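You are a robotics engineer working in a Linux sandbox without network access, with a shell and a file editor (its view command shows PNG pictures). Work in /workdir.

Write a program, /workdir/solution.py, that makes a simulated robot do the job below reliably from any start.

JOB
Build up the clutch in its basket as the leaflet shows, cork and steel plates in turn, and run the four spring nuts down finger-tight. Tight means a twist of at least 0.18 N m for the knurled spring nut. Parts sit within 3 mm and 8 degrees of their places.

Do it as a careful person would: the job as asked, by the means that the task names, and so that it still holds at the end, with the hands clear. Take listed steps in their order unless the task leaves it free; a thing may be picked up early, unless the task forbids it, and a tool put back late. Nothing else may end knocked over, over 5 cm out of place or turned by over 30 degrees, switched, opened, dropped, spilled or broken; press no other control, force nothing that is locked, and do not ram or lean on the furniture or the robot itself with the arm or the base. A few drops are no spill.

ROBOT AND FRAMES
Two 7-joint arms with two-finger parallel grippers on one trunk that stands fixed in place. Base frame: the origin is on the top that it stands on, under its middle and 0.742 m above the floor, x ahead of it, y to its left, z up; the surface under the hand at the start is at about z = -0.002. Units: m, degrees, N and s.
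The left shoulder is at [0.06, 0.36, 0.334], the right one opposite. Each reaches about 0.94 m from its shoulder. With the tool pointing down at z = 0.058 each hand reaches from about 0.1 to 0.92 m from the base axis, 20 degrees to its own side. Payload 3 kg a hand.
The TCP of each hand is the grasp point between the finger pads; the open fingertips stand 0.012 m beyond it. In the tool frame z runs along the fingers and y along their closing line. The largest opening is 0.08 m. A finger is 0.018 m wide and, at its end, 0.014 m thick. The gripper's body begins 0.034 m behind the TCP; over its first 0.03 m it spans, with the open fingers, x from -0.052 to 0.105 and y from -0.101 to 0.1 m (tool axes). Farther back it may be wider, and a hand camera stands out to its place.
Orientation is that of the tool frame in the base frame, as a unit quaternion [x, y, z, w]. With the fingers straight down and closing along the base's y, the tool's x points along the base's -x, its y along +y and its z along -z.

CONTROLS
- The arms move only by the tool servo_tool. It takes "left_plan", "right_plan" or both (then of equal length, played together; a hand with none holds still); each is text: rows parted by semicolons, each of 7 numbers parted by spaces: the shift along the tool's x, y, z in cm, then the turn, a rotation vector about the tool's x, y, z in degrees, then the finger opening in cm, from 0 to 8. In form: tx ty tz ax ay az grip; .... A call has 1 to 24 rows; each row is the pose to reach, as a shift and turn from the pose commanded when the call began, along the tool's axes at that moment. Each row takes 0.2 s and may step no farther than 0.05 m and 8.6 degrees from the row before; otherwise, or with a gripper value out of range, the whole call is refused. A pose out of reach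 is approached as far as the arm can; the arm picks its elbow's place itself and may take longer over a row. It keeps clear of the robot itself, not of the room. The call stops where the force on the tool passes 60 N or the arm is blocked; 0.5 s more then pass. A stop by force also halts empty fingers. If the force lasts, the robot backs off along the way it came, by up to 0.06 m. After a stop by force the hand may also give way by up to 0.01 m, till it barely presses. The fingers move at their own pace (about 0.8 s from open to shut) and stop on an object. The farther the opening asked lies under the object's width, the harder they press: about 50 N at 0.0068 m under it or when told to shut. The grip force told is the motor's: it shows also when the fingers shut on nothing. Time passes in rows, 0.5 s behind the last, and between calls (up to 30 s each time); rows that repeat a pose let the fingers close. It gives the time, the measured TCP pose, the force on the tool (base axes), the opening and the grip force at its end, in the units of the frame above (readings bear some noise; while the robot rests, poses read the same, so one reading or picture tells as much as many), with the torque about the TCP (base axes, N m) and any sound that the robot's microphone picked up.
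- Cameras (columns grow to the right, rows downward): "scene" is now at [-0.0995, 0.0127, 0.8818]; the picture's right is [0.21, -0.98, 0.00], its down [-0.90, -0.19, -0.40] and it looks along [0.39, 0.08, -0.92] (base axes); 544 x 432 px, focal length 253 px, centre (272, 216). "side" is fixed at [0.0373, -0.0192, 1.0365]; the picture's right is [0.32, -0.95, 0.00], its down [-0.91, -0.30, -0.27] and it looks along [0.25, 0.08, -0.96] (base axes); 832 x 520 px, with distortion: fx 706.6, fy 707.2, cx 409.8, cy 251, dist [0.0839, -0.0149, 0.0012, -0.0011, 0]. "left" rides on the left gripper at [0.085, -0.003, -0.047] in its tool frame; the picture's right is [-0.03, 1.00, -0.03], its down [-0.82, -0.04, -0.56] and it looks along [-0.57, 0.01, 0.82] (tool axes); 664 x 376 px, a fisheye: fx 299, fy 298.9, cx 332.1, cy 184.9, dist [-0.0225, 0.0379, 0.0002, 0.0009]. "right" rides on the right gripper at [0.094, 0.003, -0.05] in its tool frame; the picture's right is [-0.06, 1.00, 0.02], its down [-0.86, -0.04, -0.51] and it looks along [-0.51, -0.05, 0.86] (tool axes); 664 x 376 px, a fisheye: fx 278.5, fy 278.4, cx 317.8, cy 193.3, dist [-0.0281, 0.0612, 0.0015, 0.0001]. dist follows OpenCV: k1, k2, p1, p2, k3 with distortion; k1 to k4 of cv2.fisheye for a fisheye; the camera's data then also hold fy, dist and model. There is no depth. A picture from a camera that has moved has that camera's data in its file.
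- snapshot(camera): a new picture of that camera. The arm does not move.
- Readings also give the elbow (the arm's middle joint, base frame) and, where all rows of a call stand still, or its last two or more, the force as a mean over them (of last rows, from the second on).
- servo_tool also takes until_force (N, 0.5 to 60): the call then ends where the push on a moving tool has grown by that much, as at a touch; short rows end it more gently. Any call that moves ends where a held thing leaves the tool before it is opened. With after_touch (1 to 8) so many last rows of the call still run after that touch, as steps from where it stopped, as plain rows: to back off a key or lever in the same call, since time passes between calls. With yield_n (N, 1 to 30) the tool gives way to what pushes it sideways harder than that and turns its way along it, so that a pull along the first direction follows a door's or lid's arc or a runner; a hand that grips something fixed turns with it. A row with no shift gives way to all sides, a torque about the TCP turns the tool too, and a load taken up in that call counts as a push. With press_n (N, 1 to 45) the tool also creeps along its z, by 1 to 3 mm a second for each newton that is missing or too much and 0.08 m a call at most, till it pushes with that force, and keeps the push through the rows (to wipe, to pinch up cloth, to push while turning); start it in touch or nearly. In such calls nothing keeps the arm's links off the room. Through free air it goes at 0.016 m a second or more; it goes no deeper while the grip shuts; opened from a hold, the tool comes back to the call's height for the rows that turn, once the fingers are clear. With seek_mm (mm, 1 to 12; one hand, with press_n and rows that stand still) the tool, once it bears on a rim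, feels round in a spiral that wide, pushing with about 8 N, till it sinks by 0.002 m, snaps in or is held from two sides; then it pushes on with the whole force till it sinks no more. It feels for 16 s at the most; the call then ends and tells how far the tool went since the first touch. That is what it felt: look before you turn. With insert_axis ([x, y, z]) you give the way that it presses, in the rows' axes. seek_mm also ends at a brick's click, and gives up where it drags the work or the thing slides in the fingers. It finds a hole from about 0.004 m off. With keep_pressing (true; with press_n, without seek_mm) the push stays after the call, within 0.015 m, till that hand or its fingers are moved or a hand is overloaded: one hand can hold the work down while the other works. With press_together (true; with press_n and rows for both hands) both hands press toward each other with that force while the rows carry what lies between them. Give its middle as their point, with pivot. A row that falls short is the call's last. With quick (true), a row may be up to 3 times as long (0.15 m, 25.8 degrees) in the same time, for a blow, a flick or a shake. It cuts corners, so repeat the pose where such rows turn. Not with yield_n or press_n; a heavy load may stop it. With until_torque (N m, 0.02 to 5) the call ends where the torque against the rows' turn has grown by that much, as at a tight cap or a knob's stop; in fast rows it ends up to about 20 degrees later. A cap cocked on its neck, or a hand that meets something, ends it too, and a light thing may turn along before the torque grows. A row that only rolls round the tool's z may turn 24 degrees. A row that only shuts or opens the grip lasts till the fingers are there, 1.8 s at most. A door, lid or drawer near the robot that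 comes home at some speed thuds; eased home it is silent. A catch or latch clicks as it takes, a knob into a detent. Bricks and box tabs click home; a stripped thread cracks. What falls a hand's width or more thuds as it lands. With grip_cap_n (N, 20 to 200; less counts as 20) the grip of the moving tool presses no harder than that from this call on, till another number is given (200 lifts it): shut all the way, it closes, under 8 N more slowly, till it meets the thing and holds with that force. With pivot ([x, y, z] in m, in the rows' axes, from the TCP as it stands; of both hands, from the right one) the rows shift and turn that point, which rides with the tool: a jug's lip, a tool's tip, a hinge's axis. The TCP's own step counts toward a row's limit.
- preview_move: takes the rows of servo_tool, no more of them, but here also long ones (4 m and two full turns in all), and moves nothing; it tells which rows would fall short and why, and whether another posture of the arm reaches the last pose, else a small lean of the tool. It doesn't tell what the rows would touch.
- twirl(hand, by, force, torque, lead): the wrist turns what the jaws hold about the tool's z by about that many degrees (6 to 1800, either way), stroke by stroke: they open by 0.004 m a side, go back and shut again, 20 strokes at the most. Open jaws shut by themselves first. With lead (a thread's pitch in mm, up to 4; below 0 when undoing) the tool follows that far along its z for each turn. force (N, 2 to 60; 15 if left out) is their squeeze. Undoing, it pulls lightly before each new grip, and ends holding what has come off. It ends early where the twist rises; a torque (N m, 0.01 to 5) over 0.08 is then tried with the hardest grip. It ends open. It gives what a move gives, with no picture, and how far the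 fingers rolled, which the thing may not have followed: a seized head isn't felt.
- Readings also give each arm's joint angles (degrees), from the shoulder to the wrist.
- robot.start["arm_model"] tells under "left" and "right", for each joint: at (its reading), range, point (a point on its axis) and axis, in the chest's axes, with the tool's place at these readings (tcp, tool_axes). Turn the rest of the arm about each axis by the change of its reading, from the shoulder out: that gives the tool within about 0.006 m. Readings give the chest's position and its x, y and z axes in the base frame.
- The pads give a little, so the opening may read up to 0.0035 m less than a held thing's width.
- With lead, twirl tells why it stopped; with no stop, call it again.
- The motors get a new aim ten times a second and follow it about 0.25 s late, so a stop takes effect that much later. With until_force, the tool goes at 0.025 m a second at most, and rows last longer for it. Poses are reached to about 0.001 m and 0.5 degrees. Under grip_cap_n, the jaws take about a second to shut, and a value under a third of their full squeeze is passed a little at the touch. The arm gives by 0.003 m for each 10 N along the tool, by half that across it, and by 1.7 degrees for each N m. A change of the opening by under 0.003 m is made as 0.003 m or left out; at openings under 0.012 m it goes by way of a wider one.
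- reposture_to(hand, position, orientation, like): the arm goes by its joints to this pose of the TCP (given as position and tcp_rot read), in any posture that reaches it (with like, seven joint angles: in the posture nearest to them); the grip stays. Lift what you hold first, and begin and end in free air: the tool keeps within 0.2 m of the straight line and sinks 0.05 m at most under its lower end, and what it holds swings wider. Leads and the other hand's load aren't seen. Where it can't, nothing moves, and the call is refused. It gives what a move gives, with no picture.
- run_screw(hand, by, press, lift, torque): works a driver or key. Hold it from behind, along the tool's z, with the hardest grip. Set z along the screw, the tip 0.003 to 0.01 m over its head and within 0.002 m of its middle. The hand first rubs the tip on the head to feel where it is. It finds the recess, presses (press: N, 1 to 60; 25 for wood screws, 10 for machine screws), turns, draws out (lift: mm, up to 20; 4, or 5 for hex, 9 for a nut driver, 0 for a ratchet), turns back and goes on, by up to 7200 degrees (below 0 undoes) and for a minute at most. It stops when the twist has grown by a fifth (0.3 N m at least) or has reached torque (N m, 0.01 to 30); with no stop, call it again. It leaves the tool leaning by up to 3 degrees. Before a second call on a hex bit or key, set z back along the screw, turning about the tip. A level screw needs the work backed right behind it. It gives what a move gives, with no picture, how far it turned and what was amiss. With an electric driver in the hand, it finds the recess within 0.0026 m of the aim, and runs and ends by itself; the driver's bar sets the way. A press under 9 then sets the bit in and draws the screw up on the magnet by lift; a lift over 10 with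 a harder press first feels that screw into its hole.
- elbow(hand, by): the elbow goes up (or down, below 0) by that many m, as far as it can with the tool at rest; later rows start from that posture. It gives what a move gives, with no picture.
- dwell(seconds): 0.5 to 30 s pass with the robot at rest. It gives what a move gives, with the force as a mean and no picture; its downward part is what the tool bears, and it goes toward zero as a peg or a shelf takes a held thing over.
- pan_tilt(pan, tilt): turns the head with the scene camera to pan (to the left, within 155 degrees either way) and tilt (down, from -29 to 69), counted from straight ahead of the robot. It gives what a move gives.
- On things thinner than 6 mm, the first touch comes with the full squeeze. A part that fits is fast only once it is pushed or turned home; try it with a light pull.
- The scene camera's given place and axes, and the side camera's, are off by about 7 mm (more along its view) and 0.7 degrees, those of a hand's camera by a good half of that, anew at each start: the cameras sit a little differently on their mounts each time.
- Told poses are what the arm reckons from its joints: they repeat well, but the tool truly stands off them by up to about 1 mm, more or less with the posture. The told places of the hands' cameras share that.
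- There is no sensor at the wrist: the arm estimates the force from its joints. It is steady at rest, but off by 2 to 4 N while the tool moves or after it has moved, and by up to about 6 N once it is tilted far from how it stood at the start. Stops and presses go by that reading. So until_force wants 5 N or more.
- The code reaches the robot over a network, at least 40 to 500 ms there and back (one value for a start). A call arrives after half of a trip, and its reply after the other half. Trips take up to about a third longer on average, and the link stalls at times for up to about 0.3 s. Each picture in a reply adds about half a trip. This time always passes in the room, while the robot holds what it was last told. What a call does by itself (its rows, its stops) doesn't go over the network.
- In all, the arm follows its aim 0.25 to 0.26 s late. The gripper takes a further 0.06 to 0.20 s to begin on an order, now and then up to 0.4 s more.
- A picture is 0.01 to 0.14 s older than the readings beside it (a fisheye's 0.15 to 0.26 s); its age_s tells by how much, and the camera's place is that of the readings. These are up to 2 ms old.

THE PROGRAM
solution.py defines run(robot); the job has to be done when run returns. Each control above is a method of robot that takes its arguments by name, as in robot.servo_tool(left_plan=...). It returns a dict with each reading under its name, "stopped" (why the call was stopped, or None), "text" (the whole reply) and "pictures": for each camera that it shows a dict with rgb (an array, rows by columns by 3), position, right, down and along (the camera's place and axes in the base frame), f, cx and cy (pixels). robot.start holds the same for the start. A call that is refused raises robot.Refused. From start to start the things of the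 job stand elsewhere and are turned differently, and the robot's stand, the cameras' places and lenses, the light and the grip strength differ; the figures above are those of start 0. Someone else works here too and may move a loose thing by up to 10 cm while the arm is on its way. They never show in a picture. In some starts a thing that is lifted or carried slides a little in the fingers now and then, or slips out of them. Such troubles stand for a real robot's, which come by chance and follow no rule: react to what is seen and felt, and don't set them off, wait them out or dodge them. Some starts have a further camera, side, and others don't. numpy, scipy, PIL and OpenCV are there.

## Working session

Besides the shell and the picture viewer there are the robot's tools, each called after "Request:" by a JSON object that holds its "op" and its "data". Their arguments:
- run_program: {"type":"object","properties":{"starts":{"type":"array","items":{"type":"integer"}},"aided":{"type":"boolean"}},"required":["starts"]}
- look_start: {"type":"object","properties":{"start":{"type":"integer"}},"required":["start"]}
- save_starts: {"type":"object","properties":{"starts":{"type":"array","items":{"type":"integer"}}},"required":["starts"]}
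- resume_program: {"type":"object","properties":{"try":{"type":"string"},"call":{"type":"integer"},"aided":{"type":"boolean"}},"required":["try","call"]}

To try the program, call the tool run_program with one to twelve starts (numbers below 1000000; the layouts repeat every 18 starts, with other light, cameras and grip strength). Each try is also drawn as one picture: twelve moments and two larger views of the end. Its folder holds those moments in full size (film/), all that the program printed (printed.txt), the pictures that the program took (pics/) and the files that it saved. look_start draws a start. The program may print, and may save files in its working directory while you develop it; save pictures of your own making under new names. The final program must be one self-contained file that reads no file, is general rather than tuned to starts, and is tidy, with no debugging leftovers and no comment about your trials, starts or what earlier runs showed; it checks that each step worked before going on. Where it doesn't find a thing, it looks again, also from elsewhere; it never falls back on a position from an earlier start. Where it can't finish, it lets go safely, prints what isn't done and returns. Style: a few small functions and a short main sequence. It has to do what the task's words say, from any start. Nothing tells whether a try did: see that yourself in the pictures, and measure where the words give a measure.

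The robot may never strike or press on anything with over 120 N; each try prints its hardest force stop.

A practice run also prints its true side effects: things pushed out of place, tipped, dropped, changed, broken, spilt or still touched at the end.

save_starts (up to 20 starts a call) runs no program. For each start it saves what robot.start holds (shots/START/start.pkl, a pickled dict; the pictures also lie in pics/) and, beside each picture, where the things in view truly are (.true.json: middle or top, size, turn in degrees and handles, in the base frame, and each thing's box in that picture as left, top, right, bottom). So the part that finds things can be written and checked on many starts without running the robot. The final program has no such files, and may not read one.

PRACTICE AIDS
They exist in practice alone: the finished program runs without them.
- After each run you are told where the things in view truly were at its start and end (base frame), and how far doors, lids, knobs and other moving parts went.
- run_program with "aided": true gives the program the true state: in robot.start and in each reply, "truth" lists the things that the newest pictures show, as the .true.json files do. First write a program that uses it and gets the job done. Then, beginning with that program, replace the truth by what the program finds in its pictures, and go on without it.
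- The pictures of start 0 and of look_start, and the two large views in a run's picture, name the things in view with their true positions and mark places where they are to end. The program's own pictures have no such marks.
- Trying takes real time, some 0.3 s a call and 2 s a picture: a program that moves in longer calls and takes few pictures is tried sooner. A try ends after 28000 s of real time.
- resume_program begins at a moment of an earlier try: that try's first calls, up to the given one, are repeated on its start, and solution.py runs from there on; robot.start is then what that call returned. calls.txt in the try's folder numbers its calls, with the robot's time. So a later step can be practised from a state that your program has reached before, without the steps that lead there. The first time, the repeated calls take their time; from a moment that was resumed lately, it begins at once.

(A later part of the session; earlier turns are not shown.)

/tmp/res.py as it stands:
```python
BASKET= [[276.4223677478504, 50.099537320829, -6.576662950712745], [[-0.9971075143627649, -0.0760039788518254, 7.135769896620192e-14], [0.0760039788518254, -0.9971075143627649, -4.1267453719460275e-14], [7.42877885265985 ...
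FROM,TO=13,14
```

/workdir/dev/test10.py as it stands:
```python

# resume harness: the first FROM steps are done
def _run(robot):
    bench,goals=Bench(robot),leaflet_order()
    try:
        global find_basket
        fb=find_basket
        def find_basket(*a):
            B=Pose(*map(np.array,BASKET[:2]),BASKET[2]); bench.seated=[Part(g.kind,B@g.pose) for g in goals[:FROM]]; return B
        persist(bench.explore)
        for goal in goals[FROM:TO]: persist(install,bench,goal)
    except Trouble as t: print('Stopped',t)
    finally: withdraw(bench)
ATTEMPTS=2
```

```bash
cd /workdir && ls src dev && wc -l solution.py src/* && cat dev/res.sh dev/build.sh
```

```text
dev:
V0.pkl
base0.py
build.sh
cache
cal.pkl
cam0.py
collect.py
data.py
ed.py
kit.pkl
lg.sh
mont.py
res.sh
rounds.pkl
sm.sh
sol.py
solution_043.py
solution_046.py
spy.py
src_036
src_039
src_043
src_046
t1.py
t10.py
t11.py
t12.py
t13.py
t14.py
t15.py
t16.py
t17.py
t18.py
t19.py
t2.py
t20.py
t21.py
t22.py
t23.py
t24.py
t25.py
t26.py
t27.py
t28.py
t29.pkl
t29.py
t3.py
t30.py
t31.py
t32.py
t33.py
t34.py
t35.py
t36.py
t4.py
t5.py
t6.py
t7.py
t8.py
t9.py
t_cal.py
t_cal2.py
t_cal3.py
t_cal4.py
test1.py
test10.py
test11.py
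test12.py
test13.py
test1b.py
test2.py
test3.py
test4.py
test5.py
test6.py
test7.py
test8.py
test9.py
tr.sh
tw.py

src:
10_head.py
20_camera.py
30_models.py
40_fit.py
45_find.py
50_arm.py
60_bench.py
70_handle.py
80_build.py
  1465 solution.py
   110 src/10_head.py
   153 src/20_camera.py
   177 src/30_models.py
   128 src/40_fit.py
   159 src/45_find.py
   205 src/50_arm.py
   193 src/60_bench.py
   211 src/70_handle.py
   138 src/80_build.py
  2939 total
#!/bin/sh
# res.sh RUN_startN FROM TO [extra files]: build for resuming
cd /workdir; R=$1; python3 -c "
import pickle; B=pickle.load(open('runs/$1/state.pkl','rb'))['B']; print('BASKET=',[B[0].tolist(),B[1].tolist(),float(B[2])]); print('FROM,TO=$2,$3')" > /tmp/res.py; shift 3
sh dev/build.sh dev/spy.py dev/test8.py /tmp/res.py dev/test10.py $@
#!/bin/sh
cd /workdir; cat src/*.py > dev/sol.py; cat dev/sol.py $@ > solution.py
```

```bash
cd /workdir && diff -r src dev/src_046 | head -200
```

```text
diff -r src/45_find.py dev/src_046/45_find.py
6d5
< RESTING_TILTS = {SPRING: (0, 48, 90), NUT: (0, 90), BUTTON: (0, 63, 90, 180)}
132c131,132
<     guesses = [Part(kind, Pose(spot.middle, turn(z=angle) @ turn(y=tilt), spot.pose.scale) @ Pose(-kind.height / 2 * UP))
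---
>     lying, propped = ([turn(z=angle) @ turn(y=tilt) for angle in range(0, 360, 12)] for tilt in (90, 63))
>     guesses = [Part(kind, Pose(spot.middle - axes[:, 2] * spot.pose.scale * kind.height / 2, axes, spot.pose.scale))
134c134
<                for tilt in RESTING_TILTS[kind] for angle in range(0, 360, 12 if tilt % 180 else 360)]
---
>                for axes in [np.eye(3), *lying] + [turn(x=180), *propped] * (kind is BUTTON)]
diff -r src/50_arm.py dev/src_046/50_arm.py
87,93c87
<         body, camera = (apart(pose(point), self.posts[:2]).min() for point in ((0, 0, -66), CAMERA))
<         cramped = max(0, 315 - own, own - 755, 215 - other, 140 - mast) ** 2 / 70 + 50 * max(0, 160 - body, 107 - camera)
<         return cramped + own / 300 + (self.twist(pose) / 110) ** 6
< 
<     def failures(self, place):
<         """How often the arm has found no way to that place."""
<         return sum(apart(place, other) < 110 for other in self.unreached)
---
>         return max(0, 315 - own, own - 755, 215 - other, 140 - mast) ** 2 / 70 + own / 300 + (self.twist(pose) / 110) ** 6
diff -r src/60_bench.py dev/src_046/60_bench.py
127,128c127
<                 missed = all(arm.failures(part.middle) for arm in self.arms)
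<                 return part.score < SURE, part.score < FAINT, missed, apart(part.middle, self.basket.p)
---
>                 return part.score < SURE, part.score < FAINT, apart(part.middle, self.basket.p)
154c153,154
<             return min(costs + [arm.strain(pose) for pose in poses]) + arm.is_at(arm.rest) + 100 * arm.failures(poses[0].p)
---
>             failures = sum(apart(place, poses[0].p) < 110 for place in arm.unreached)
>             return min(costs + [arm.strain(pose) for pose in poses]) + arm.is_at(arm.rest) + 100 * failures
diff -r src/70_handle.py dev/src_046/70_handle.py
8d7
< LOW_REACHES = [(48, 0), (52, -1), (55, -3), (58, -4.5)]
21,22c20,21
<         axes, clearance = downward(heading, lean), max(abs(lean) / 20, 1.3 * (lean - 50))
<         yield (Pose(tips + clearance * UP + shift * toward(heading) - TIP * axes[:, 2], axes), width,
---
>         axes = downward(heading, lean)
>         yield (Pose(tips + abs(lean) / 20 * UP + shift * toward(heading) - TIP * axes[:, 2], axes), width,
26c25
< def standing_grips(part):
---
> def standing_grips(part, dodges=DODGES):
30d28
<     width = 2 * STEM_RADIUS if kind is BUTTON and not upright else np.ptp(kind.span)
32,33c30
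<         yield from leaning(tips, heading, width, 0, DODGES)
<         yield from leaning(tips, heading, width, 60, LOW_REACHES)
---
>         yield from leaning(tips, heading, 2 * STEM_RADIUS if kind is BUTTON and not upright else np.ptp(kind.span), 0, dodges)
44c41
<         elif axis[2] > 0 and not side:
---
>         elif not side:
```

```bash
cd /workdir && cat src/10_head.py src/50_arm.py
```

```text
"""Builds up a multi-plate clutch in its basket and runs its spring nuts down.

Lengths are millimetres and angles are degrees; only the robot's interface uses metres.
"""
import copy
import itertools
from collections import Counter, deque
from contextlib import suppress
from dataclasses import dataclass, field, replace

import cv2
import numpy as np
from numpy.lib.stride_tricks import sliding_window_view
from scipy import ndimage
from scipy.optimize import least_squares
from scipy.spatial.transform import Rotation

cv2.setNumThreads(1)

UP = np.array([0.0, 0.0, 1.0])


class Trouble(Exception):
    """A step did not work."""


# ---------------------------------------------------------------- geometry

def unit(v):
    return v / (np.linalg.norm(v, axis=-1, keepdims=True) + 1e-12)


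def toward(angle):
    """Level unit vector(s) at that azimuth."""
    a = np.radians(angle)
    return np.stack([np.cos(a), np.sin(a), np.zeros_like(a)], -1)


def azimuth(v):
    return np.degrees(np.arctan2(v[1], v[0]))


def wrap(angle, period=360):
    return (angle + period / 2) % period - period / 2


def apart(a, b):
    """Level distance."""
    return np.linalg.norm(np.asarray(a)[..., :2] - np.asarray(b)[..., :2], axis=-1)


def at_height(p, z):
    return np.array([p[0], p[1], z], float)


def grid(*axes):
    return np.stack(np.meshgrid(*axes, indexing="ij"), -1).reshape(-1, len(axes)).astype(float)


def turn(x=0.0, y=0.0, z=0.0):
    return Rotation.from_rotvec([x, y, z], degrees=True).as_matrix()


def turn_of(matrix):
    return Rotation.from_matrix(matrix).as_rotvec(degrees=True)


def downward(heading, pitch=0.0):
    """Tool axes with the fingers down and the camera facing heading; pitch raises the camera."""
    return turn(z=heading) @ turn(y=180 + pitch)


@dataclass(frozen=True)
class Pose:
    p: np.ndarray
    R: np.ndarray = field(default_factory=lambda: np.eye(3))
    scale: float = 1.0

    def __call__(self, points):
        return self.p + self.scale * np.asarray(points, float) @ self.R.T

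    def __matmul__(self, other):
        return Pose(self(other.p), self.R @ other.R, self.scale * other.scale)

    def inverse(self):
        return Pose(-self.p @ self.R / self.scale, self.R.T, 1 / self.scale)

    def shifted(self, by):
        return replace(self, p=self.p + by)

    def spun(self, angle):
        return replace(self, R=self.R @ turn(z=angle))

    @property
    def heading(self):
        return azimuth(self.R[:, 1]) - 90

    @property
    def tilt(self):
        return np.degrees(np.arccos(np.clip(self.R[2, 2], -1, 1)))


def angle_between(a, b):
    return np.linalg.norm(turn_of(a.R.T @ b.R))


def by_score(result):
    return result[-1]


# ---------------------------------------------------------------- arms

TIP = 12.0
WIDE_OPEN = 80.0
CAMERA = 90, 0, -50
MAST, OPEN_GROUND = np.array([20.0, 0.0, 0.0]), np.array([320.0, 0.0, 0.0])
HAND_BODY = np.concatenate([grid(np.linspace(-30, 30, 7), np.linspace(-101, 101, 21), [-34]),
                            circle(42, -43, 28)[0], circle(52, -43, 36)[0],
                            grid(np.linspace(40, 103, 8), np.linspace(-20, 20, 5), [-42]),
                            circle(55, -110, 8)[0], circle(55, -290, 8)[0]])


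def hand_points(opening, closed):
    """The underside of the hand, with the room that its fingers sweep as they close."""
    fingers = [grid([-9, -3, 3, 9], np.linspace(closed / 2, opening / 2 + 14, 6), [TIP])]
    fingers += [grid([-9, 9], np.linspace(closed / 2 + inner, opening / 2 + outer, 3), [z])
                for z, inner, outer in ((3, 0, 15), (-6, 0, 17), (-13, 0, 23), (-20, 10, 28))]
    return np.concatenate([HAND_BODY, *fingers, *[finger * [1, -1, 1] for finger in fingers]])


def lifted(pose, z):
    return replace(pose, p=at_height(pose.p, max(z, pose.p[2])))


class OutOfReach(Trouble):
    """The arm fell short of a pose."""


class Arm:
    def __init__(self, robot, side):
        self.robot, self.side = robot, side
        self.sign = 1 if side == "left" else -1
        self.shoulder = np.array([60.0, 360.0 * self.sign, 0.0])
        self.posts = np.array([self.shoulder, self.shoulder * [1, -1, 1], MAST])
        self.rest = Pose(np.array([380.0, 275.0 * self.sign, 630.0]), downward(-45 * self.sign))
        self.grip = WIDE_OPEN
        self.optics = self.basket = self.load = self.taken_at = self.let_go = None
        self.unreached = []
        self.call(lambda: robot.start)

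    def call(self, control, **arguments):
        """Uses a control that moves the arm; gives the reason if it stopped early."""
        try:
            reply = control(**arguments)
        except self.robot.Refused as refusal:
            raise OutOfReach(str(refusal)) from refusal
        self.aim = self.pose = Pose(np.array(reply[f"{self.side}_position"]) * 1000,
                                    Rotation.from_quat(reply[f"{self.side}_tcp_rot"]).as_matrix())
        self.opening = reply[f"{self.side}_grip_width"] * 1000
        self.joints = np.array(reply[f"{self.side}_joint angles"])
        return reply.get("stopped")

    def plan(self, poses):
        rows, angles = [], np.zeros(3)
        for step in (self.aim.inverse() @ pose for pose in poses):
            short = turn_of(step.R)
            angles = min(short, short - 360 * unit(short), key=lambda way: np.linalg.norm(way - angles))
            rows.append((*step.p / 10, *angles, self.grip / 10))
        return {f"{self.side}_plan": "; ".join(" ".join(f"{value:.4f}" for value in row) for row in rows)}

    def play(self, poses, **options):
        """Runs through the poses; gives the reason if the robot stopped on the way.

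        Rows count from the commanded pose, which is not told, so aim keeps an estimate of it.
        """
        for first in range(0, len(poses), 24):
            *_, meant = batch = poses[first:first + 24]
            stopped = self.call(self.robot.servo_tool, **self.plan(batch), **options)
            if self.load and (self.opening < 3 or "left the tool" in str(stopped)):
                self.let_go, self.load = self.carried, None
                raise Trouble(f"the {self.let_go.kind.name} slipped out")
            if stopped or not self.is_at(meant):
                return stopped
            self.aim = Pose(meant.p + 0.35 * (self.pose.p - meant.p), meant.R @ turn(*0.35 * turn_of(meant.R.T @ self.pose.R)))
        return None

    def is_at(self, goal):
        return np.linalg.norm(self.pose.p - goal.p) < 5 and angle_between(self.pose, goal) < 2.5

    def twist(self, pose):
        """How far the wrist is rolled from the middle of its range."""
        return wrap(pose.heading - azimuth(pose.p - self.shoulder) + 45 * self.sign)

    def strain(self, pose):
        """How awkward a pose is for this arm."""
        own, other, mast = apart(pose([0, 0, -210]), self.posts)
        body, camera = (apart(pose(point), self.posts[:2]).min() for point in ((0, 0, -66), CAMERA))
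        cramped = max(0, 315 - own, own - 755, 215 - other, 140 - mast) ** 2 / 70 + 50 * max(0, 160 - body, 107 - camera)
        return cramped + own / 300 + (self.twist(pose) / 110) ** 6

    def failures(self, place):
        """How often the arm has found no way to that place."""
        return sum(apart(place, other) < 110 for other in self.unreached)

    def in_open(self, pose):
        """The pose drawn toward the middle of the bench until the hand has room to turn."""
        places = np.linspace(pose.p, at_height(OPEN_GROUND, pose.p[2]), 30)
        return replace(pose, p=next(p for p in places if all(apart(p, self.posts) > (305, 270, 190))))

    def above(self, pose, z):
        """The pose raised to that height, and drawn away from the robot's posts, which overhang their feet."""
        for post, room in zip(self.posts, (195, 195, 120)):
            pose = pose.shifted(max(0, room - apart(pose.p, post)) * toward(azimuth(pose.p - post)))
        return lifted(pose, z)

    def route(self, start, goal):
        """Poses up to the goal that keep off the arm's own base and within the wrist's range."""
        ends = start, goal
        headings = [azimuth(e.p - self.shoulder) - 45 * self.sign + self.twist(e) for e in ends]
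        leans = [turn_of(downward(h).T @ e.R) for h, e in zip(headings, ends)]
        nearest = min(320, *[apart(e.p, self.shoulder) for e in ends])
        swing = np.hypot(np.ptp(headings), np.linalg.norm(leans[1] - leans[0]))
        count = int(max(np.linalg.norm(goal.p - start.p) / (18 if self.load else 28), swing / 7)) + 2
        poses = []
        for p, heading, lean in zip(*[np.linspace(*pair, count)[1:] for pair in ([start.p, goal.p], headings, leans)]):
            push = max(0, nearest - apart(p, self.shoulder)) * toward(azimuth(p - self.shoulder))
            poses.append(Pose(p + push, downward(heading) @ turn(*lean)))
        return poses

    def detour(self, start, goal):
        """A route that does its turning in the open."""
        stops = start, self.in_open(start), self.in_open(goal), goal
        return [pose for leg in itertools.pairwise(stops) for pose in self.route(*leg)]

    def manages(self, poses):
        return "fall short" not in self.robot.preview_move(**self.plan(poses))["text"]

    def follow(self, poses, **options):
        stopped = self.play(poses, **options)
        if stopped:
            raise Trouble(stopped)
        if not self.is_at(poses[-1]):
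            raise OutOfReach(f"the {self.side} hand fell short")

    def go(self, goal, **options):
        self.follow(self.route(self.aim, goal), **options)

    def swing(self, goal, slack=30):
        """A move high above the bench that ends with the elbow upright; over many moves it wanders off."""
        self.play(self.route(self.aim, self.above(self.aim, min(goal.p[2], 190))))
        self.play(self.detour(self.aim, goal))
        if not self.is_at(goal) or max(abs(self.joints[[2, 4]]) / [1, 3]) > slack:
            self.reposture(goal)

    def reposture(self, goal):
        like = -self.sign * azimuth(goal.p - self.shoulder), 0, 0, 130, 0, 50, self.sign * self.twist(goal) - 45
        for _ in range(4):
            with suppress(OutOfReach):
                return self.call(self.robot.reposture_to, hand=self.side, position=(goal.p / 1000).tolist(),
                                 orientation=Rotation.from_matrix(goal.R).as_quat().tolist(), like=list(map(float, like)))
        raise OutOfReach(f"the {self.side} arm finds no way")

    def settle(self, goal):
        """Reaches a pose gently, and as finely as the arm's steps of a millimetre allow."""
        self.go(goal, until_force=12)
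        for allowed in (0.4, 0.5, 0.6, 0.7):
            if abs(self.pose.p - goal.p).max() < allowed:
                break
            self.play([goal])

    def feel(self, goal):
        """Creeps to a pose nearby or until it touches; gives how far short of it the hand stays."""
        count = int(np.clip(np.linalg.norm(goal.p - self.aim.p) / 1.5, 1, 24))
        self.play([replace(self.aim, p=p) for p in np.linspace(self.aim.p, goal.p, count + 1)[1:]], until_force=7)
        return np.linalg.norm(goal.p - self.pose.p)

    def rise(self, z):
        if self.aim.p[2] < z - 2:
            try:
                self.go(self.above(self.aim, z))
            except OutOfReach:
                self.go(lifted(self.in_open(self.aim), z + 80), until_force=12)

    def lift(self):
        """Eases the load off what it rests on; lets go of it if it is caught."""
        if self.play([self.aim.shifted(z * UP) for z in (1, 2, 4, 7, 10, 15, 20, 25)], until_force=20):
            self.release()
            raise Trouble(f"the {self.let_go.kind.name} is caught")

    def jaws(self, opening, **options):
        self.grip = float(np.clip(opening, 0, WIDE_OPEN))
        self.play([self.aim] * 2, **options)

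    def grasp(self, part, width, may_turn=False):
        """Shuts the jaws on a part and checks that they hold it."""
        self.jaws(0, grip_cap_n=30 if part.kind is SPRING else 200)
        if not (4 if may_turn else width - 4.5) < self.opening < width + 1:
            self.jaws(width + 8)
            raise Trouble(f"the jaws missed the {part.kind.name}")
        self.load, self.taken_at = Part(part.kind, self.pose.inverse() @ part.pose), self.pose

    def release(self, room=8):
        self.let_go, self.load = self.carried, None
        self.jaws(self.opening + room)

    @property
    def carried(self):
        """The load in the base frame."""
        return Part(self.load.kind, self.pose @ self.load.pose)

    def look(self):
        view = View(self.robot.snapshot(camera=self.side)["pictures"][self.side], self.pose, self.opening)
        return view.correct(*self.optics) if self.optics else view
```

```bash
cd /workdir && cat src/60_bench.py src/70_handle.py
```

```text
# ---------------------------------------------------------------- the bench

# Places and hand angles (x, y, z, heading, pitch) from which the left arm overlooks the bench.
TOUR = [(380, 320, 250, 0, 22), (340, 200, 220, 70, 10), (300, 80, 250, 0, 15), (330, 30, 200, -150, 5),
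        (300, 0, 220, -90, 0), (280, -200, 220, -90, 10), (330, 30, 160, 0, -15), (280, 50, 150, -45, 5),
        (280, 50, 150, 45, 5)]
WIDE_TOUR = [(420, 380, 300, 30, 15), (440, 300, 300, -10, 25), (400, 260, 300, 100, 15), (330, 100, 300, 150, 10),
             (300, 40, 240, -165, 15), (330, 0, 300, -130, 10), (380, -150, 300, -70, 15), (420, -60, 260, -20, 10),
             (400, 100, 200, 0, 10)]


class Bench:
    """What is known of the work place, and how the arms get around in it."""

    def __init__(self, robot):
        self.arms = [Arm(robot, "left"), Arm(robot, "right")]
        self.chart, self.whim = Chart(*BENCH_AREA, 2), np.random.default_rng(0)
        self.basket = self.leaflet = self.fixtures = None
        self.parts, self.seated, self.berths, self.tried = [], [], [], []
        for arm in self.arms:
            arm.rise(400)
            self.park(arm)

    @property
    def clear_height(self):
        return self.basket(STUD_TOP * UP)[2] + 40 if self.basket else 200

    @property
    def working(self):
        """The arm that is not parked."""
        return min(self.arms, key=lambda arm: arm.pose.p[2])

    def park(self, arm):
        if not arm.is_at(arm.rest):
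            arm.swing(arm.rest, slack=10)

    def way_over(self, arm, goal):
        """Poses that take the hand over the goal, passing high enough to keep off the leaflet."""
        outline = np.concatenate([HAND_BODY, arm.load.hull()]) if arm.load else HAND_BODY
        for z in self.clear_height + np.array([0, 40, 90, 150]):
            way = arm.detour(arm.above(arm.aim, z), arm.above(goal, z))
            if all(self.leaflet.gap(pose(outline)).min() > 15 for pose in way):
                break
        return way

    def straighten(self, arm):
        arm.swing(Pose(OPEN_GROUND + 230 * UP, downward(-90 * arm.sign)), slack=10)

    def travel(self, arm, goal):
        """Takes the hand over the goal, if it can go on to the goal from there."""
        way = self.way_over(arm, goal)
        if not arm.manages([*way[::len(way) // 20 + 1], way[-1], goal]):
            raise OutOfReach("the way is barred")
        arm.rise(way[-1].p[2])
        arm.follow(way)
        if not arm.is_at(arm.above(goal, self.clear_height)):
            arm.go(arm.above(goal, self.clear_height), until_force=12)

    def other(self, arm):
        return self.arms[arm is self.arms[0]]

    def tour(self, arm, stops):
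        self.park(self.other(arm))
        arm.grip, views = WIDE_OPEN, []
        for x, y, z, heading, pitch in stops:
            arm.swing(Pose(np.array([x, y * arm.sign, z], float), downward(heading * arm.sign, pitch)))
            views.append(arm.look())
        return views

    def explore(self, again):
        """Calibrates both hand cameras and finds the basket, the leaflet and the loose parts."""
        views, clouds = [], []
        for arm in self.arms:
            arm.optics = None
            taken = self.tour(arm, TOUR + WIDE_TOUR * again)
            *arm.optics, cloud = calibrate(taken)
            views += [view.correct(*arm.optics) for view in taken]
            clouds.append(cloud)
        self.basket = find_basket(views, np.concatenate(clouds))
        self.leaflet = Leaflet(np.concatenate(clouds), self.basket)
        self.take_stock(views)
        self.berths = [part.pose for part in self.parts if part.kind.marks]
        for arm in self.arms[::-1]:
            arm.basket = fit(self.look_at(arm, self.basket(WALL_TOP * UP), 4), basket_outline, self.basket)[0]

    def survey(self, stops=TOUR):
        """Looks over the whole bench again."""
        views = self.look_at(self.working, self.basket(WALL_TOP * UP), 4)
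        self.take_stock(views + self.tour(self.working, stops) + self.tour(self.other(self.working), stops))

    def missing_plates(self):
        return list((Counter(STACK) - Counter(part.kind for part in self.parts + self.seated)).elements())

    def list_plates(self, views):
        """Lists the plates that lie level, and seeks the others where they may have fallen."""
        rounds = find_plates(views, self.basket)
        self.parts = [plate for plate in rounds if plate.score > SURE]
        hints = [arm.let_go for arm in self.arms if arm.let_go] + [plate for plate in rounds if plate.score <= SURE]
        places = [self.basket.p] + [at_height(hint.middle, self.basket.p[2]) for hint in hints if apart(hint.middle, self.basket.p) > 20]
        for kind in self.missing_plates():
            strays = []
            for place in places:
                strays.append(find_stray(facing(views, place), kind, place, 90, self.basket, self.parts))
                if strays[-1].score > SURE:
                    break
            self.parts.append(max(strays, key=lambda stray: stray.score))

    def take_stock(self, views):
        """Lists the loose parts, also those that have fallen on the basket."""
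        self.list_plates(views)
        basket, plates = self.basket, [plate for plate in self.parts if plate.score > FAINT]
        if len(self.seated) >= len(STACK):
            for view, part in itertools.product(views, self.seated[len(STACK):]):
                view.hide(part.hull())
            top = Chart(basket.p - 70, basket.p + 70, 2), basket.p[2] + basket.scale * np.arange(50, 86, 5)
            self.parts += [identify(facing(views, spot.middle), spot) for spot in find_spots(facing(views, basket.p, 8), *top, basket.scale)]
        for view in views:
            view.hide(basket(join(circle(37, STUD_TOP, 16), circle(57, WALL_TOP, 16), circle(60, 15, 16))[0]))
        spots = find_spots(views, self.chart, basket.p[2] + np.arange(6, 27, 5), basket.scale, plates)
        self.parts += [identify(facing(views, spot.middle), spot) for spot in spots if self.leaflet.gap(spot.middle) > 0]
        self.fixtures = fixture_heights(self.chart, views, basket, self.obstacles())

    def candidates(self, kind):
        """Listed parts that may be of that kind: stray plates before racked ones, sure small parts before doubtful ones."""
        def rank(part):
            if not kind.marks:
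                missed = all(arm.failures(part.middle) for arm in self.arms)
                return part.score < SURE, part.score < FAINT, missed, apart(part.middle, self.basket.p)
            racked = part.score > SURE and any(apart(part.middle, berth.p) < 5 for berth in self.berths)
            return racked, part.score < FAINT, apart(part.middle, self.basket.p) if racked else -part.top

        return sorted((part for part in self.parts if part.kind is kind or not (part.score > SURE or part.kind.marks or kind.marks)), key=rank)

    def obstacles(self):
        return [part for part in self.parts + self.seated if part.score > FAINT]

    def crowding(self, poses, outline):
        """For each pose, how near the outline comes to things on the bench and to the robot's own posts."""
        heights = self.fixtures.copy()
        for part in self.obstacles():
            covered = part.covers(self.chart.xy, 1)
            heights[covered] = np.maximum(heights[covered], part.top)
        points = np.array([pose(outline) for pose in poses])
        cells, cost = self.chart.cells(points), 3 * np.maximum(12 - self.leaflet.gap(points).min(1), 0)
        for size, weight in ((1, 3), (3, 0.7), (5, 0.2), (9, 0.06)):
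            depth = np.maximum(ndimage.maximum_filter(heights, size)[cells] + 1 - points[..., 2], 0)
            cost += weight * (np.sqrt(depth.sum(1)) + depth.max(1))
        for post, room in zip(self.arms[0].posts, (180, 180, 100)):
            cost += 0.1 * np.maximum(room - apart(points, post).min(1), 0)
        return cost

    def best_arm(self, poses, costs):
        def effort(arm):
            return min(costs + [arm.strain(pose) for pose in poses]) + arm.is_at(arm.rest) + 100 * arm.failures(poses[0].p)

        return min(self.arms, key=effort)

    def approach(self, arm, poses, costs):
        """Brings the hand over the cheapest pose that it can reach; gives that pose's number."""
        self.park(self.other(arm))
        costs = costs + [arm.strain(pose) for pose in poses]
        for grip in self.tried:
            likeness = np.array([(pose.R * grip.R).sum(0) * (apart(pose.p, grip.p) < 15) for pose in poses])
            costs += (12 + costs / 2) * (likeness[:, 1] ** 8 + likeness[:, 2] ** 100)
        cameras = np.array([pose([90, 0, -100]) for pose in poses])
        for attempt in range(30):
            if attempt == 1 or abs(arm.joints[2]) > 35:
                self.straighten(arm)
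            number = np.argmin(costs)
            try:
                self.travel(arm, poses[number])
                return number
            except OutOfReach:
                costs += 40 * np.exp(-apart(cameras, cameras[number]) / 15)
        arm.unreached.append(poses[0].p)
        raise OutOfReach(f"the {arm.side} hand cannot get there")

    def look_at(self, arm, point, count=3):
        """Views of a point from close by and from different sides."""
        z = max(self.clear_height, point[2] + 70)
        choices = grid(range(0, 360, 20), (10, 70), (-60, 0, 60))
        poses = [Pose(at_height(point - turn(z=heading) @ (ahead, aside, 0), z), downward(heading)) for heading, ahead, aside in choices]
        sights = np.linspace(point, [pose(CAMERA) for pose in poses], 40)
        bearings, blocked = azimuth((sights[-1] - point).T), (self.fixtures[self.chart.cells(sights)] > sights[..., 2]).sum(0)
        costs = self.crowding(poses, HAND_BODY) + abs(choices[:, 1:]).sum(1) / 30 + 6 * blocked + self.whim.random(len(poses))
        arm.grip, views = WIDE_OPEN, []
        for _ in range(count):
            away = abs(wrap(bearings - bearings[self.approach(arm, poses, costs)]))
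            views.append(arm.look())
            costs = costs + np.maximum(75 - away, 0) ** 2 / 150 + away / 100
        return views


# ---------------------------------------------------------------- picking up

MEETING_PLACE = np.array([380.0, 0.0, 300.0])
SHARED_AT = {BUTTON: 9.8, SPRING: 10.0, NUT: 5.0}
# Ways to keep the hand off a neighbour: by how much it leans, and how far off the pads' middle it holds the part.
SQUARE = [(0, 0)]
DODGES = list(itertools.product((0, -10, -18, -25, 15, 24, 32, 42), (0, -4, 4)))
LOW_REACHES = [(48, 0), (52, -1), (55, -3), (58, -4.5)]


def plate_grips(part):
    """Tool poses that take a part, each with the width between the jaws and a cost."""
    kind, pose = part.kind, part.pose
    for angle, side in itertools.product(np.arange(0, 360, kind.period) + 45 * (kind is PLATE), (-90, 90)):
        tips = pose(np.mean(kind.span) * toward(angle) + kind.level * UP)
        yield Pose(tips + TIP * pose.R[:, 2], pose.R @ downward(angle + side)), np.ptp(kind.span), 0.0


def leaning(tips, heading, width, cost, dodges):
    for lean, shift in dodges:
        axes, clearance = downward(heading, lean), max(abs(lean) / 20, 1.3 * (lean - 50))
        yield (Pose(tips + clearance * UP + shift * toward(heading) - TIP * axes[:, 2], axes), width,
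               cost + 5 * bool(lean) + abs(lean) / 5 + abs(shift))


def standing_grips(part):
    """What is upside down is taken by its lower end only, so that the other hand can take it over."""
    kind, upright = part.kind, part.pose.tilt < 45
    tips = part.pose((kind.level if upright else SHARED_AT[kind] - 1) * UP)
    width = 2 * STEM_RADIUS if kind is BUTTON and not upright else np.ptp(kind.span)
    for heading in range(0, 360, 10):
        yield from leaning(tips, heading, width, 0, DODGES)
        yield from leaning(tips, heading, width, 60, LOW_REACHES)


def lying_grips(part):
    """The lower end is best, or a lean with a part that is propped up; other grips only serve to move it into the open."""
    kind, tips, across = part.kind, part.middle - 5 * UP, np.ptp(part.kind.span)
    for axis, side in itertools.product(np.outer((1, -1) if kind is SPRING else 1, part.pose.R[:, 2]), (0, 180)):
        heading, head = azimuth(axis) + side, tips + 5 * axis * (kind is BUTTON)
        if part.pose.tilt > 75:
            lower_end = tips + (SHARED_AT[kind] - 10 - kind.height / 2) * axis
            yield from leaning(lower_end, heading, 2 * STEM_RADIUS if kind is BUTTON else across, side / 15, SQUARE)
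        elif axis[2] > 0 and not side:
            yield from leaning(head + 3 * axis, heading, across, -18, [(42, 8)])
        yield from leaning(head, heading, across, 12, DODGES)
        for skew in range(10, 180, 10):
            width = abs(toward(skew)) @ (across, kind.height, 0)
            yield from leaning(tips, heading + skew, width, 14 if skew == 90 else 28, DODGES)


def grips(part):
    return plate_grips(part) if part.kind.marks else lying_grips(part) if part.lying else standing_grips(part)


def priced(bench, choices):
    """Grips as arrays of poses, costs with the room that each one needs, and widths."""
    poses, widths, costs = map(np.array, zip(*choices))
    widths = widths * bench.basket.scale
    for width in set(widths):
        costs[widths == width] += bench.crowding(poses[widths == width], hand_points(width + 8, width - 2))
    return poses, costs, widths


def inspect(bench, guess):
    """Looks closely at a listed part with the arm that is to take it; gives the arm and the part."""
    arm = bench.best_arm(*priced(bench, grips(guess))[:2])
    if not guess.kind.marks:
        return arm, identify(bench.look_at(arm, guess.middle), guess)
    slanted = guess.pose.tilt > 0.1
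    views = bench.look_at(arm, guess.middle, 3 + slanted)
    plate = measure_plate(views, guess, lean=3 * slanted)
    if plate.score < SURE:
        plate = max(plate, find_stray(views, guess.kind, guess.middle, 40, arm.basket, bench.obstacles()), key=lambda part: part.score)
    return arm, plate


def locate(bench, kind):
    """Finds a loose part of that kind; looks over the bench again if one has gone or none is left."""
    for stops in (TOUR, WIDE_TOUR, None):
        for guess in bench.candidates(kind):
            bench.parts.remove(guess)
            arm, part = inspect(bench, guess)
            if part.score > FAINT and part.kind is kind:
                return arm, part
            if part.score > FAINT:
                bench.parts.append(replace(part, score=2 * SURE))
            elif stops and (guess.score > SURE or kind.marks):
                break
        if stops:
            bench.survey(stops)
    raise Trouble(f"no loose {kind.name} is in sight")


def check_in_place(arm, part):
    """A last look from right above a part, unless the basket hides it from the camera."""
    view = arm.look()
    sight = arm.basket.inverse()(np.linspace(part.middle, view.eye.p))
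    walled = (apart(sight, (0, 0)) < WALL_OUT + 8) & (sight[:, 2] < WALL_TOP)
    if walled[0] or not walled.any():
        if fit([view], part.kind.outline, part.pose, (1, 1, 0.2), spin=0, reaches=(3, 2))[1] < 0.35:
            raise Trouble(f"the {part.kind.name} has moved")


def take_hold(bench, arm, part, choices):
    """Shuts the jaws on a part with the best of the grips."""
    poses, costs, widths = priced(bench, choices)
    number = bench.approach(arm, poses, costs)
    goal, arm.grip = poses[number], widths[number] + 8
    back = part.pose.R[:, 2] if part.kind.marks else UP
    bench.tried.append(goal)
    arm.go(goal.shifted(30 * back), until_force=12)
    check_in_place(arm, part)
    arm.settle(goal.shifted(14 * back))
    if arm.feel(arm.aim.shifted(-14 * back)) > max(3.5, 2 - part.kind.level):
        raise Trouble(f"something is in the way beside the {part.kind.name}")
    arm.grasp(part, widths[number], may_turn=part.lying)


def pick(bench, kind):
    """Picks up a part of that kind; gives the arm that holds it."""
    arm, part = locate(bench, kind)
    take_hold(bench, arm, part, grips(part))
    arm.lift()
    arm.rise(bench.clear_height + max(0, arm.pose.p[2] - arm.carried.bottom - 25))
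    return arm


def put_down(bench, arm):
    """Puts a plate back on a free place of the racks, and a small part on a free patch of the bench."""
    outline = hand_points(arm.opening + 8, arm.opening)
    if arm.load.kind.marks:
        patch = arm.load.pose(circle(RING_OUT - 5, 1, 48)[0])
        poses = [berth.spun(angle) @ arm.load.pose.inverse() for berth in bench.berths for angle in range(0, 360, 15)]
    else:
        level = Pose(np.zeros(3), arm.taken_at.R)
        part = Part(arm.load.kind, level @ arm.load.pose)
        foot = at_height(part.middle, part.bottom)
        patch = level.inverse()(np.concatenate([circle(radius, 3, 24, foot)[0] for radius in range(0, 30, 7)]))
        poses = [Pose(at_height(choice, bench.basket.p[2] - foot[2]), turn(z=choice[2]) @ level.R)
                 for choice in grid(range(170, 480, 15), range(-200, 201, 15), range(0, 360, 90))]
    goal = poses[bench.approach(arm, poses, bench.crowding(poses, np.concatenate([outline, patch])))]
    arm.settle(goal.shifted(14 * UP))
    arm.feel(arm.aim.shifted(-16 * UP))
    arm.release()
    bench.parts.append(arm.let_go)
    arm.rise(bench.clear_height)


def check_load(arm):
    """Measures how the load sits in the fingers."""
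    kind, views = arm.load.kind, [arm.look()]
    freedom = dict(shift=(3, 3, 1), lean=3, spin=5) if kind.marks else dict(shift=(1, 1, 1), spin=0)
    pose, support = fit(views, kind.outline, arm.carried.pose, **freedom)
    if support < 0.35 or way_up(views, Part(kind, pose)).pose is not pose:
        raise Trouble(f"the {kind.name} sits wrong in the fingers")
    arm.load.pose = arm.pose.inverse() @ pose


def hand_over(bench, giver):
    """Passes a part held by its lower end to the other hand, which then holds it upright."""
    taker, kind = bench.other(giver), giver.load.kind
    pitch = giver.load.pose.tilt / 2 - 90
    offer, accept = (Pose(MEETING_PLACE, downward(-90 * arm.sign, pitch)) for arm in (giver, taker))
    waiting = {arm: pose.shifted([0, 90 * arm.sign, 0]) for arm, pose in ((giver, offer), (taker, accept))}
    width = np.ptp(kind.span) * giver.load.pose.scale
    taker.grip = width + 12
    giver.swing(replace(giver.aim, p=waiting[giver].p))
    for arm in (giver, taker):
        arm.go(waiting[arm])
    giver.go(offer)
    check_load(giver)
    accept = replace(accept, p=giver.carried.pose(max(SHARED_AT[kind] + 1, kind.level) * UP) - TIP * accept.R[:, 2])
    taker.go(accept.shifted(-25 * accept.R[:, 2]))
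    try:
        taker.settle(accept)
        taker.grasp(giver.carried, width)
        taker.taken_at = Pose(MEETING_PLACE, downward(0))
        giver.release()
    finally:
        taker.go(accept.shifted(-25 * accept.R[:, 2]), until_force=12)
        for arm in (giver, taker):
            arm.go(waiting[arm])
        for arm in (giver, taker):
            arm.go(Pose(waiting[arm].p + [0, 60 * arm.sign, 0], downward(-90 * arm.sign)))
    return taker


def fetch(bench, kind):
    """Gives an arm that holds a part of that kind upright."""
    for _ in range(3):
        arm = pick(bench, kind)
        if kind is SPRING and arm.load.pose.R[0, 2] > 0.9:
            arm.load = arm.load.upended()
        held = arm.load.pose
        if held.tilt > 135:
            return arm
        if held.tilt < 8 or (held.R[0, 2] < -0.99 and held(SHARED_AT[kind] * UP)[0] < -8):
            return hand_over(bench, arm)
        put_down(bench, arm)
    raise Trouble(f"the {kind.name} cannot be turned upright")


def empty_hands(bench):
    for arm in bench.arms:
        arm.rise(bench.clear_height)
    for arm in bench.arms:
        if arm.load:
            put_down(bench, arm)
```

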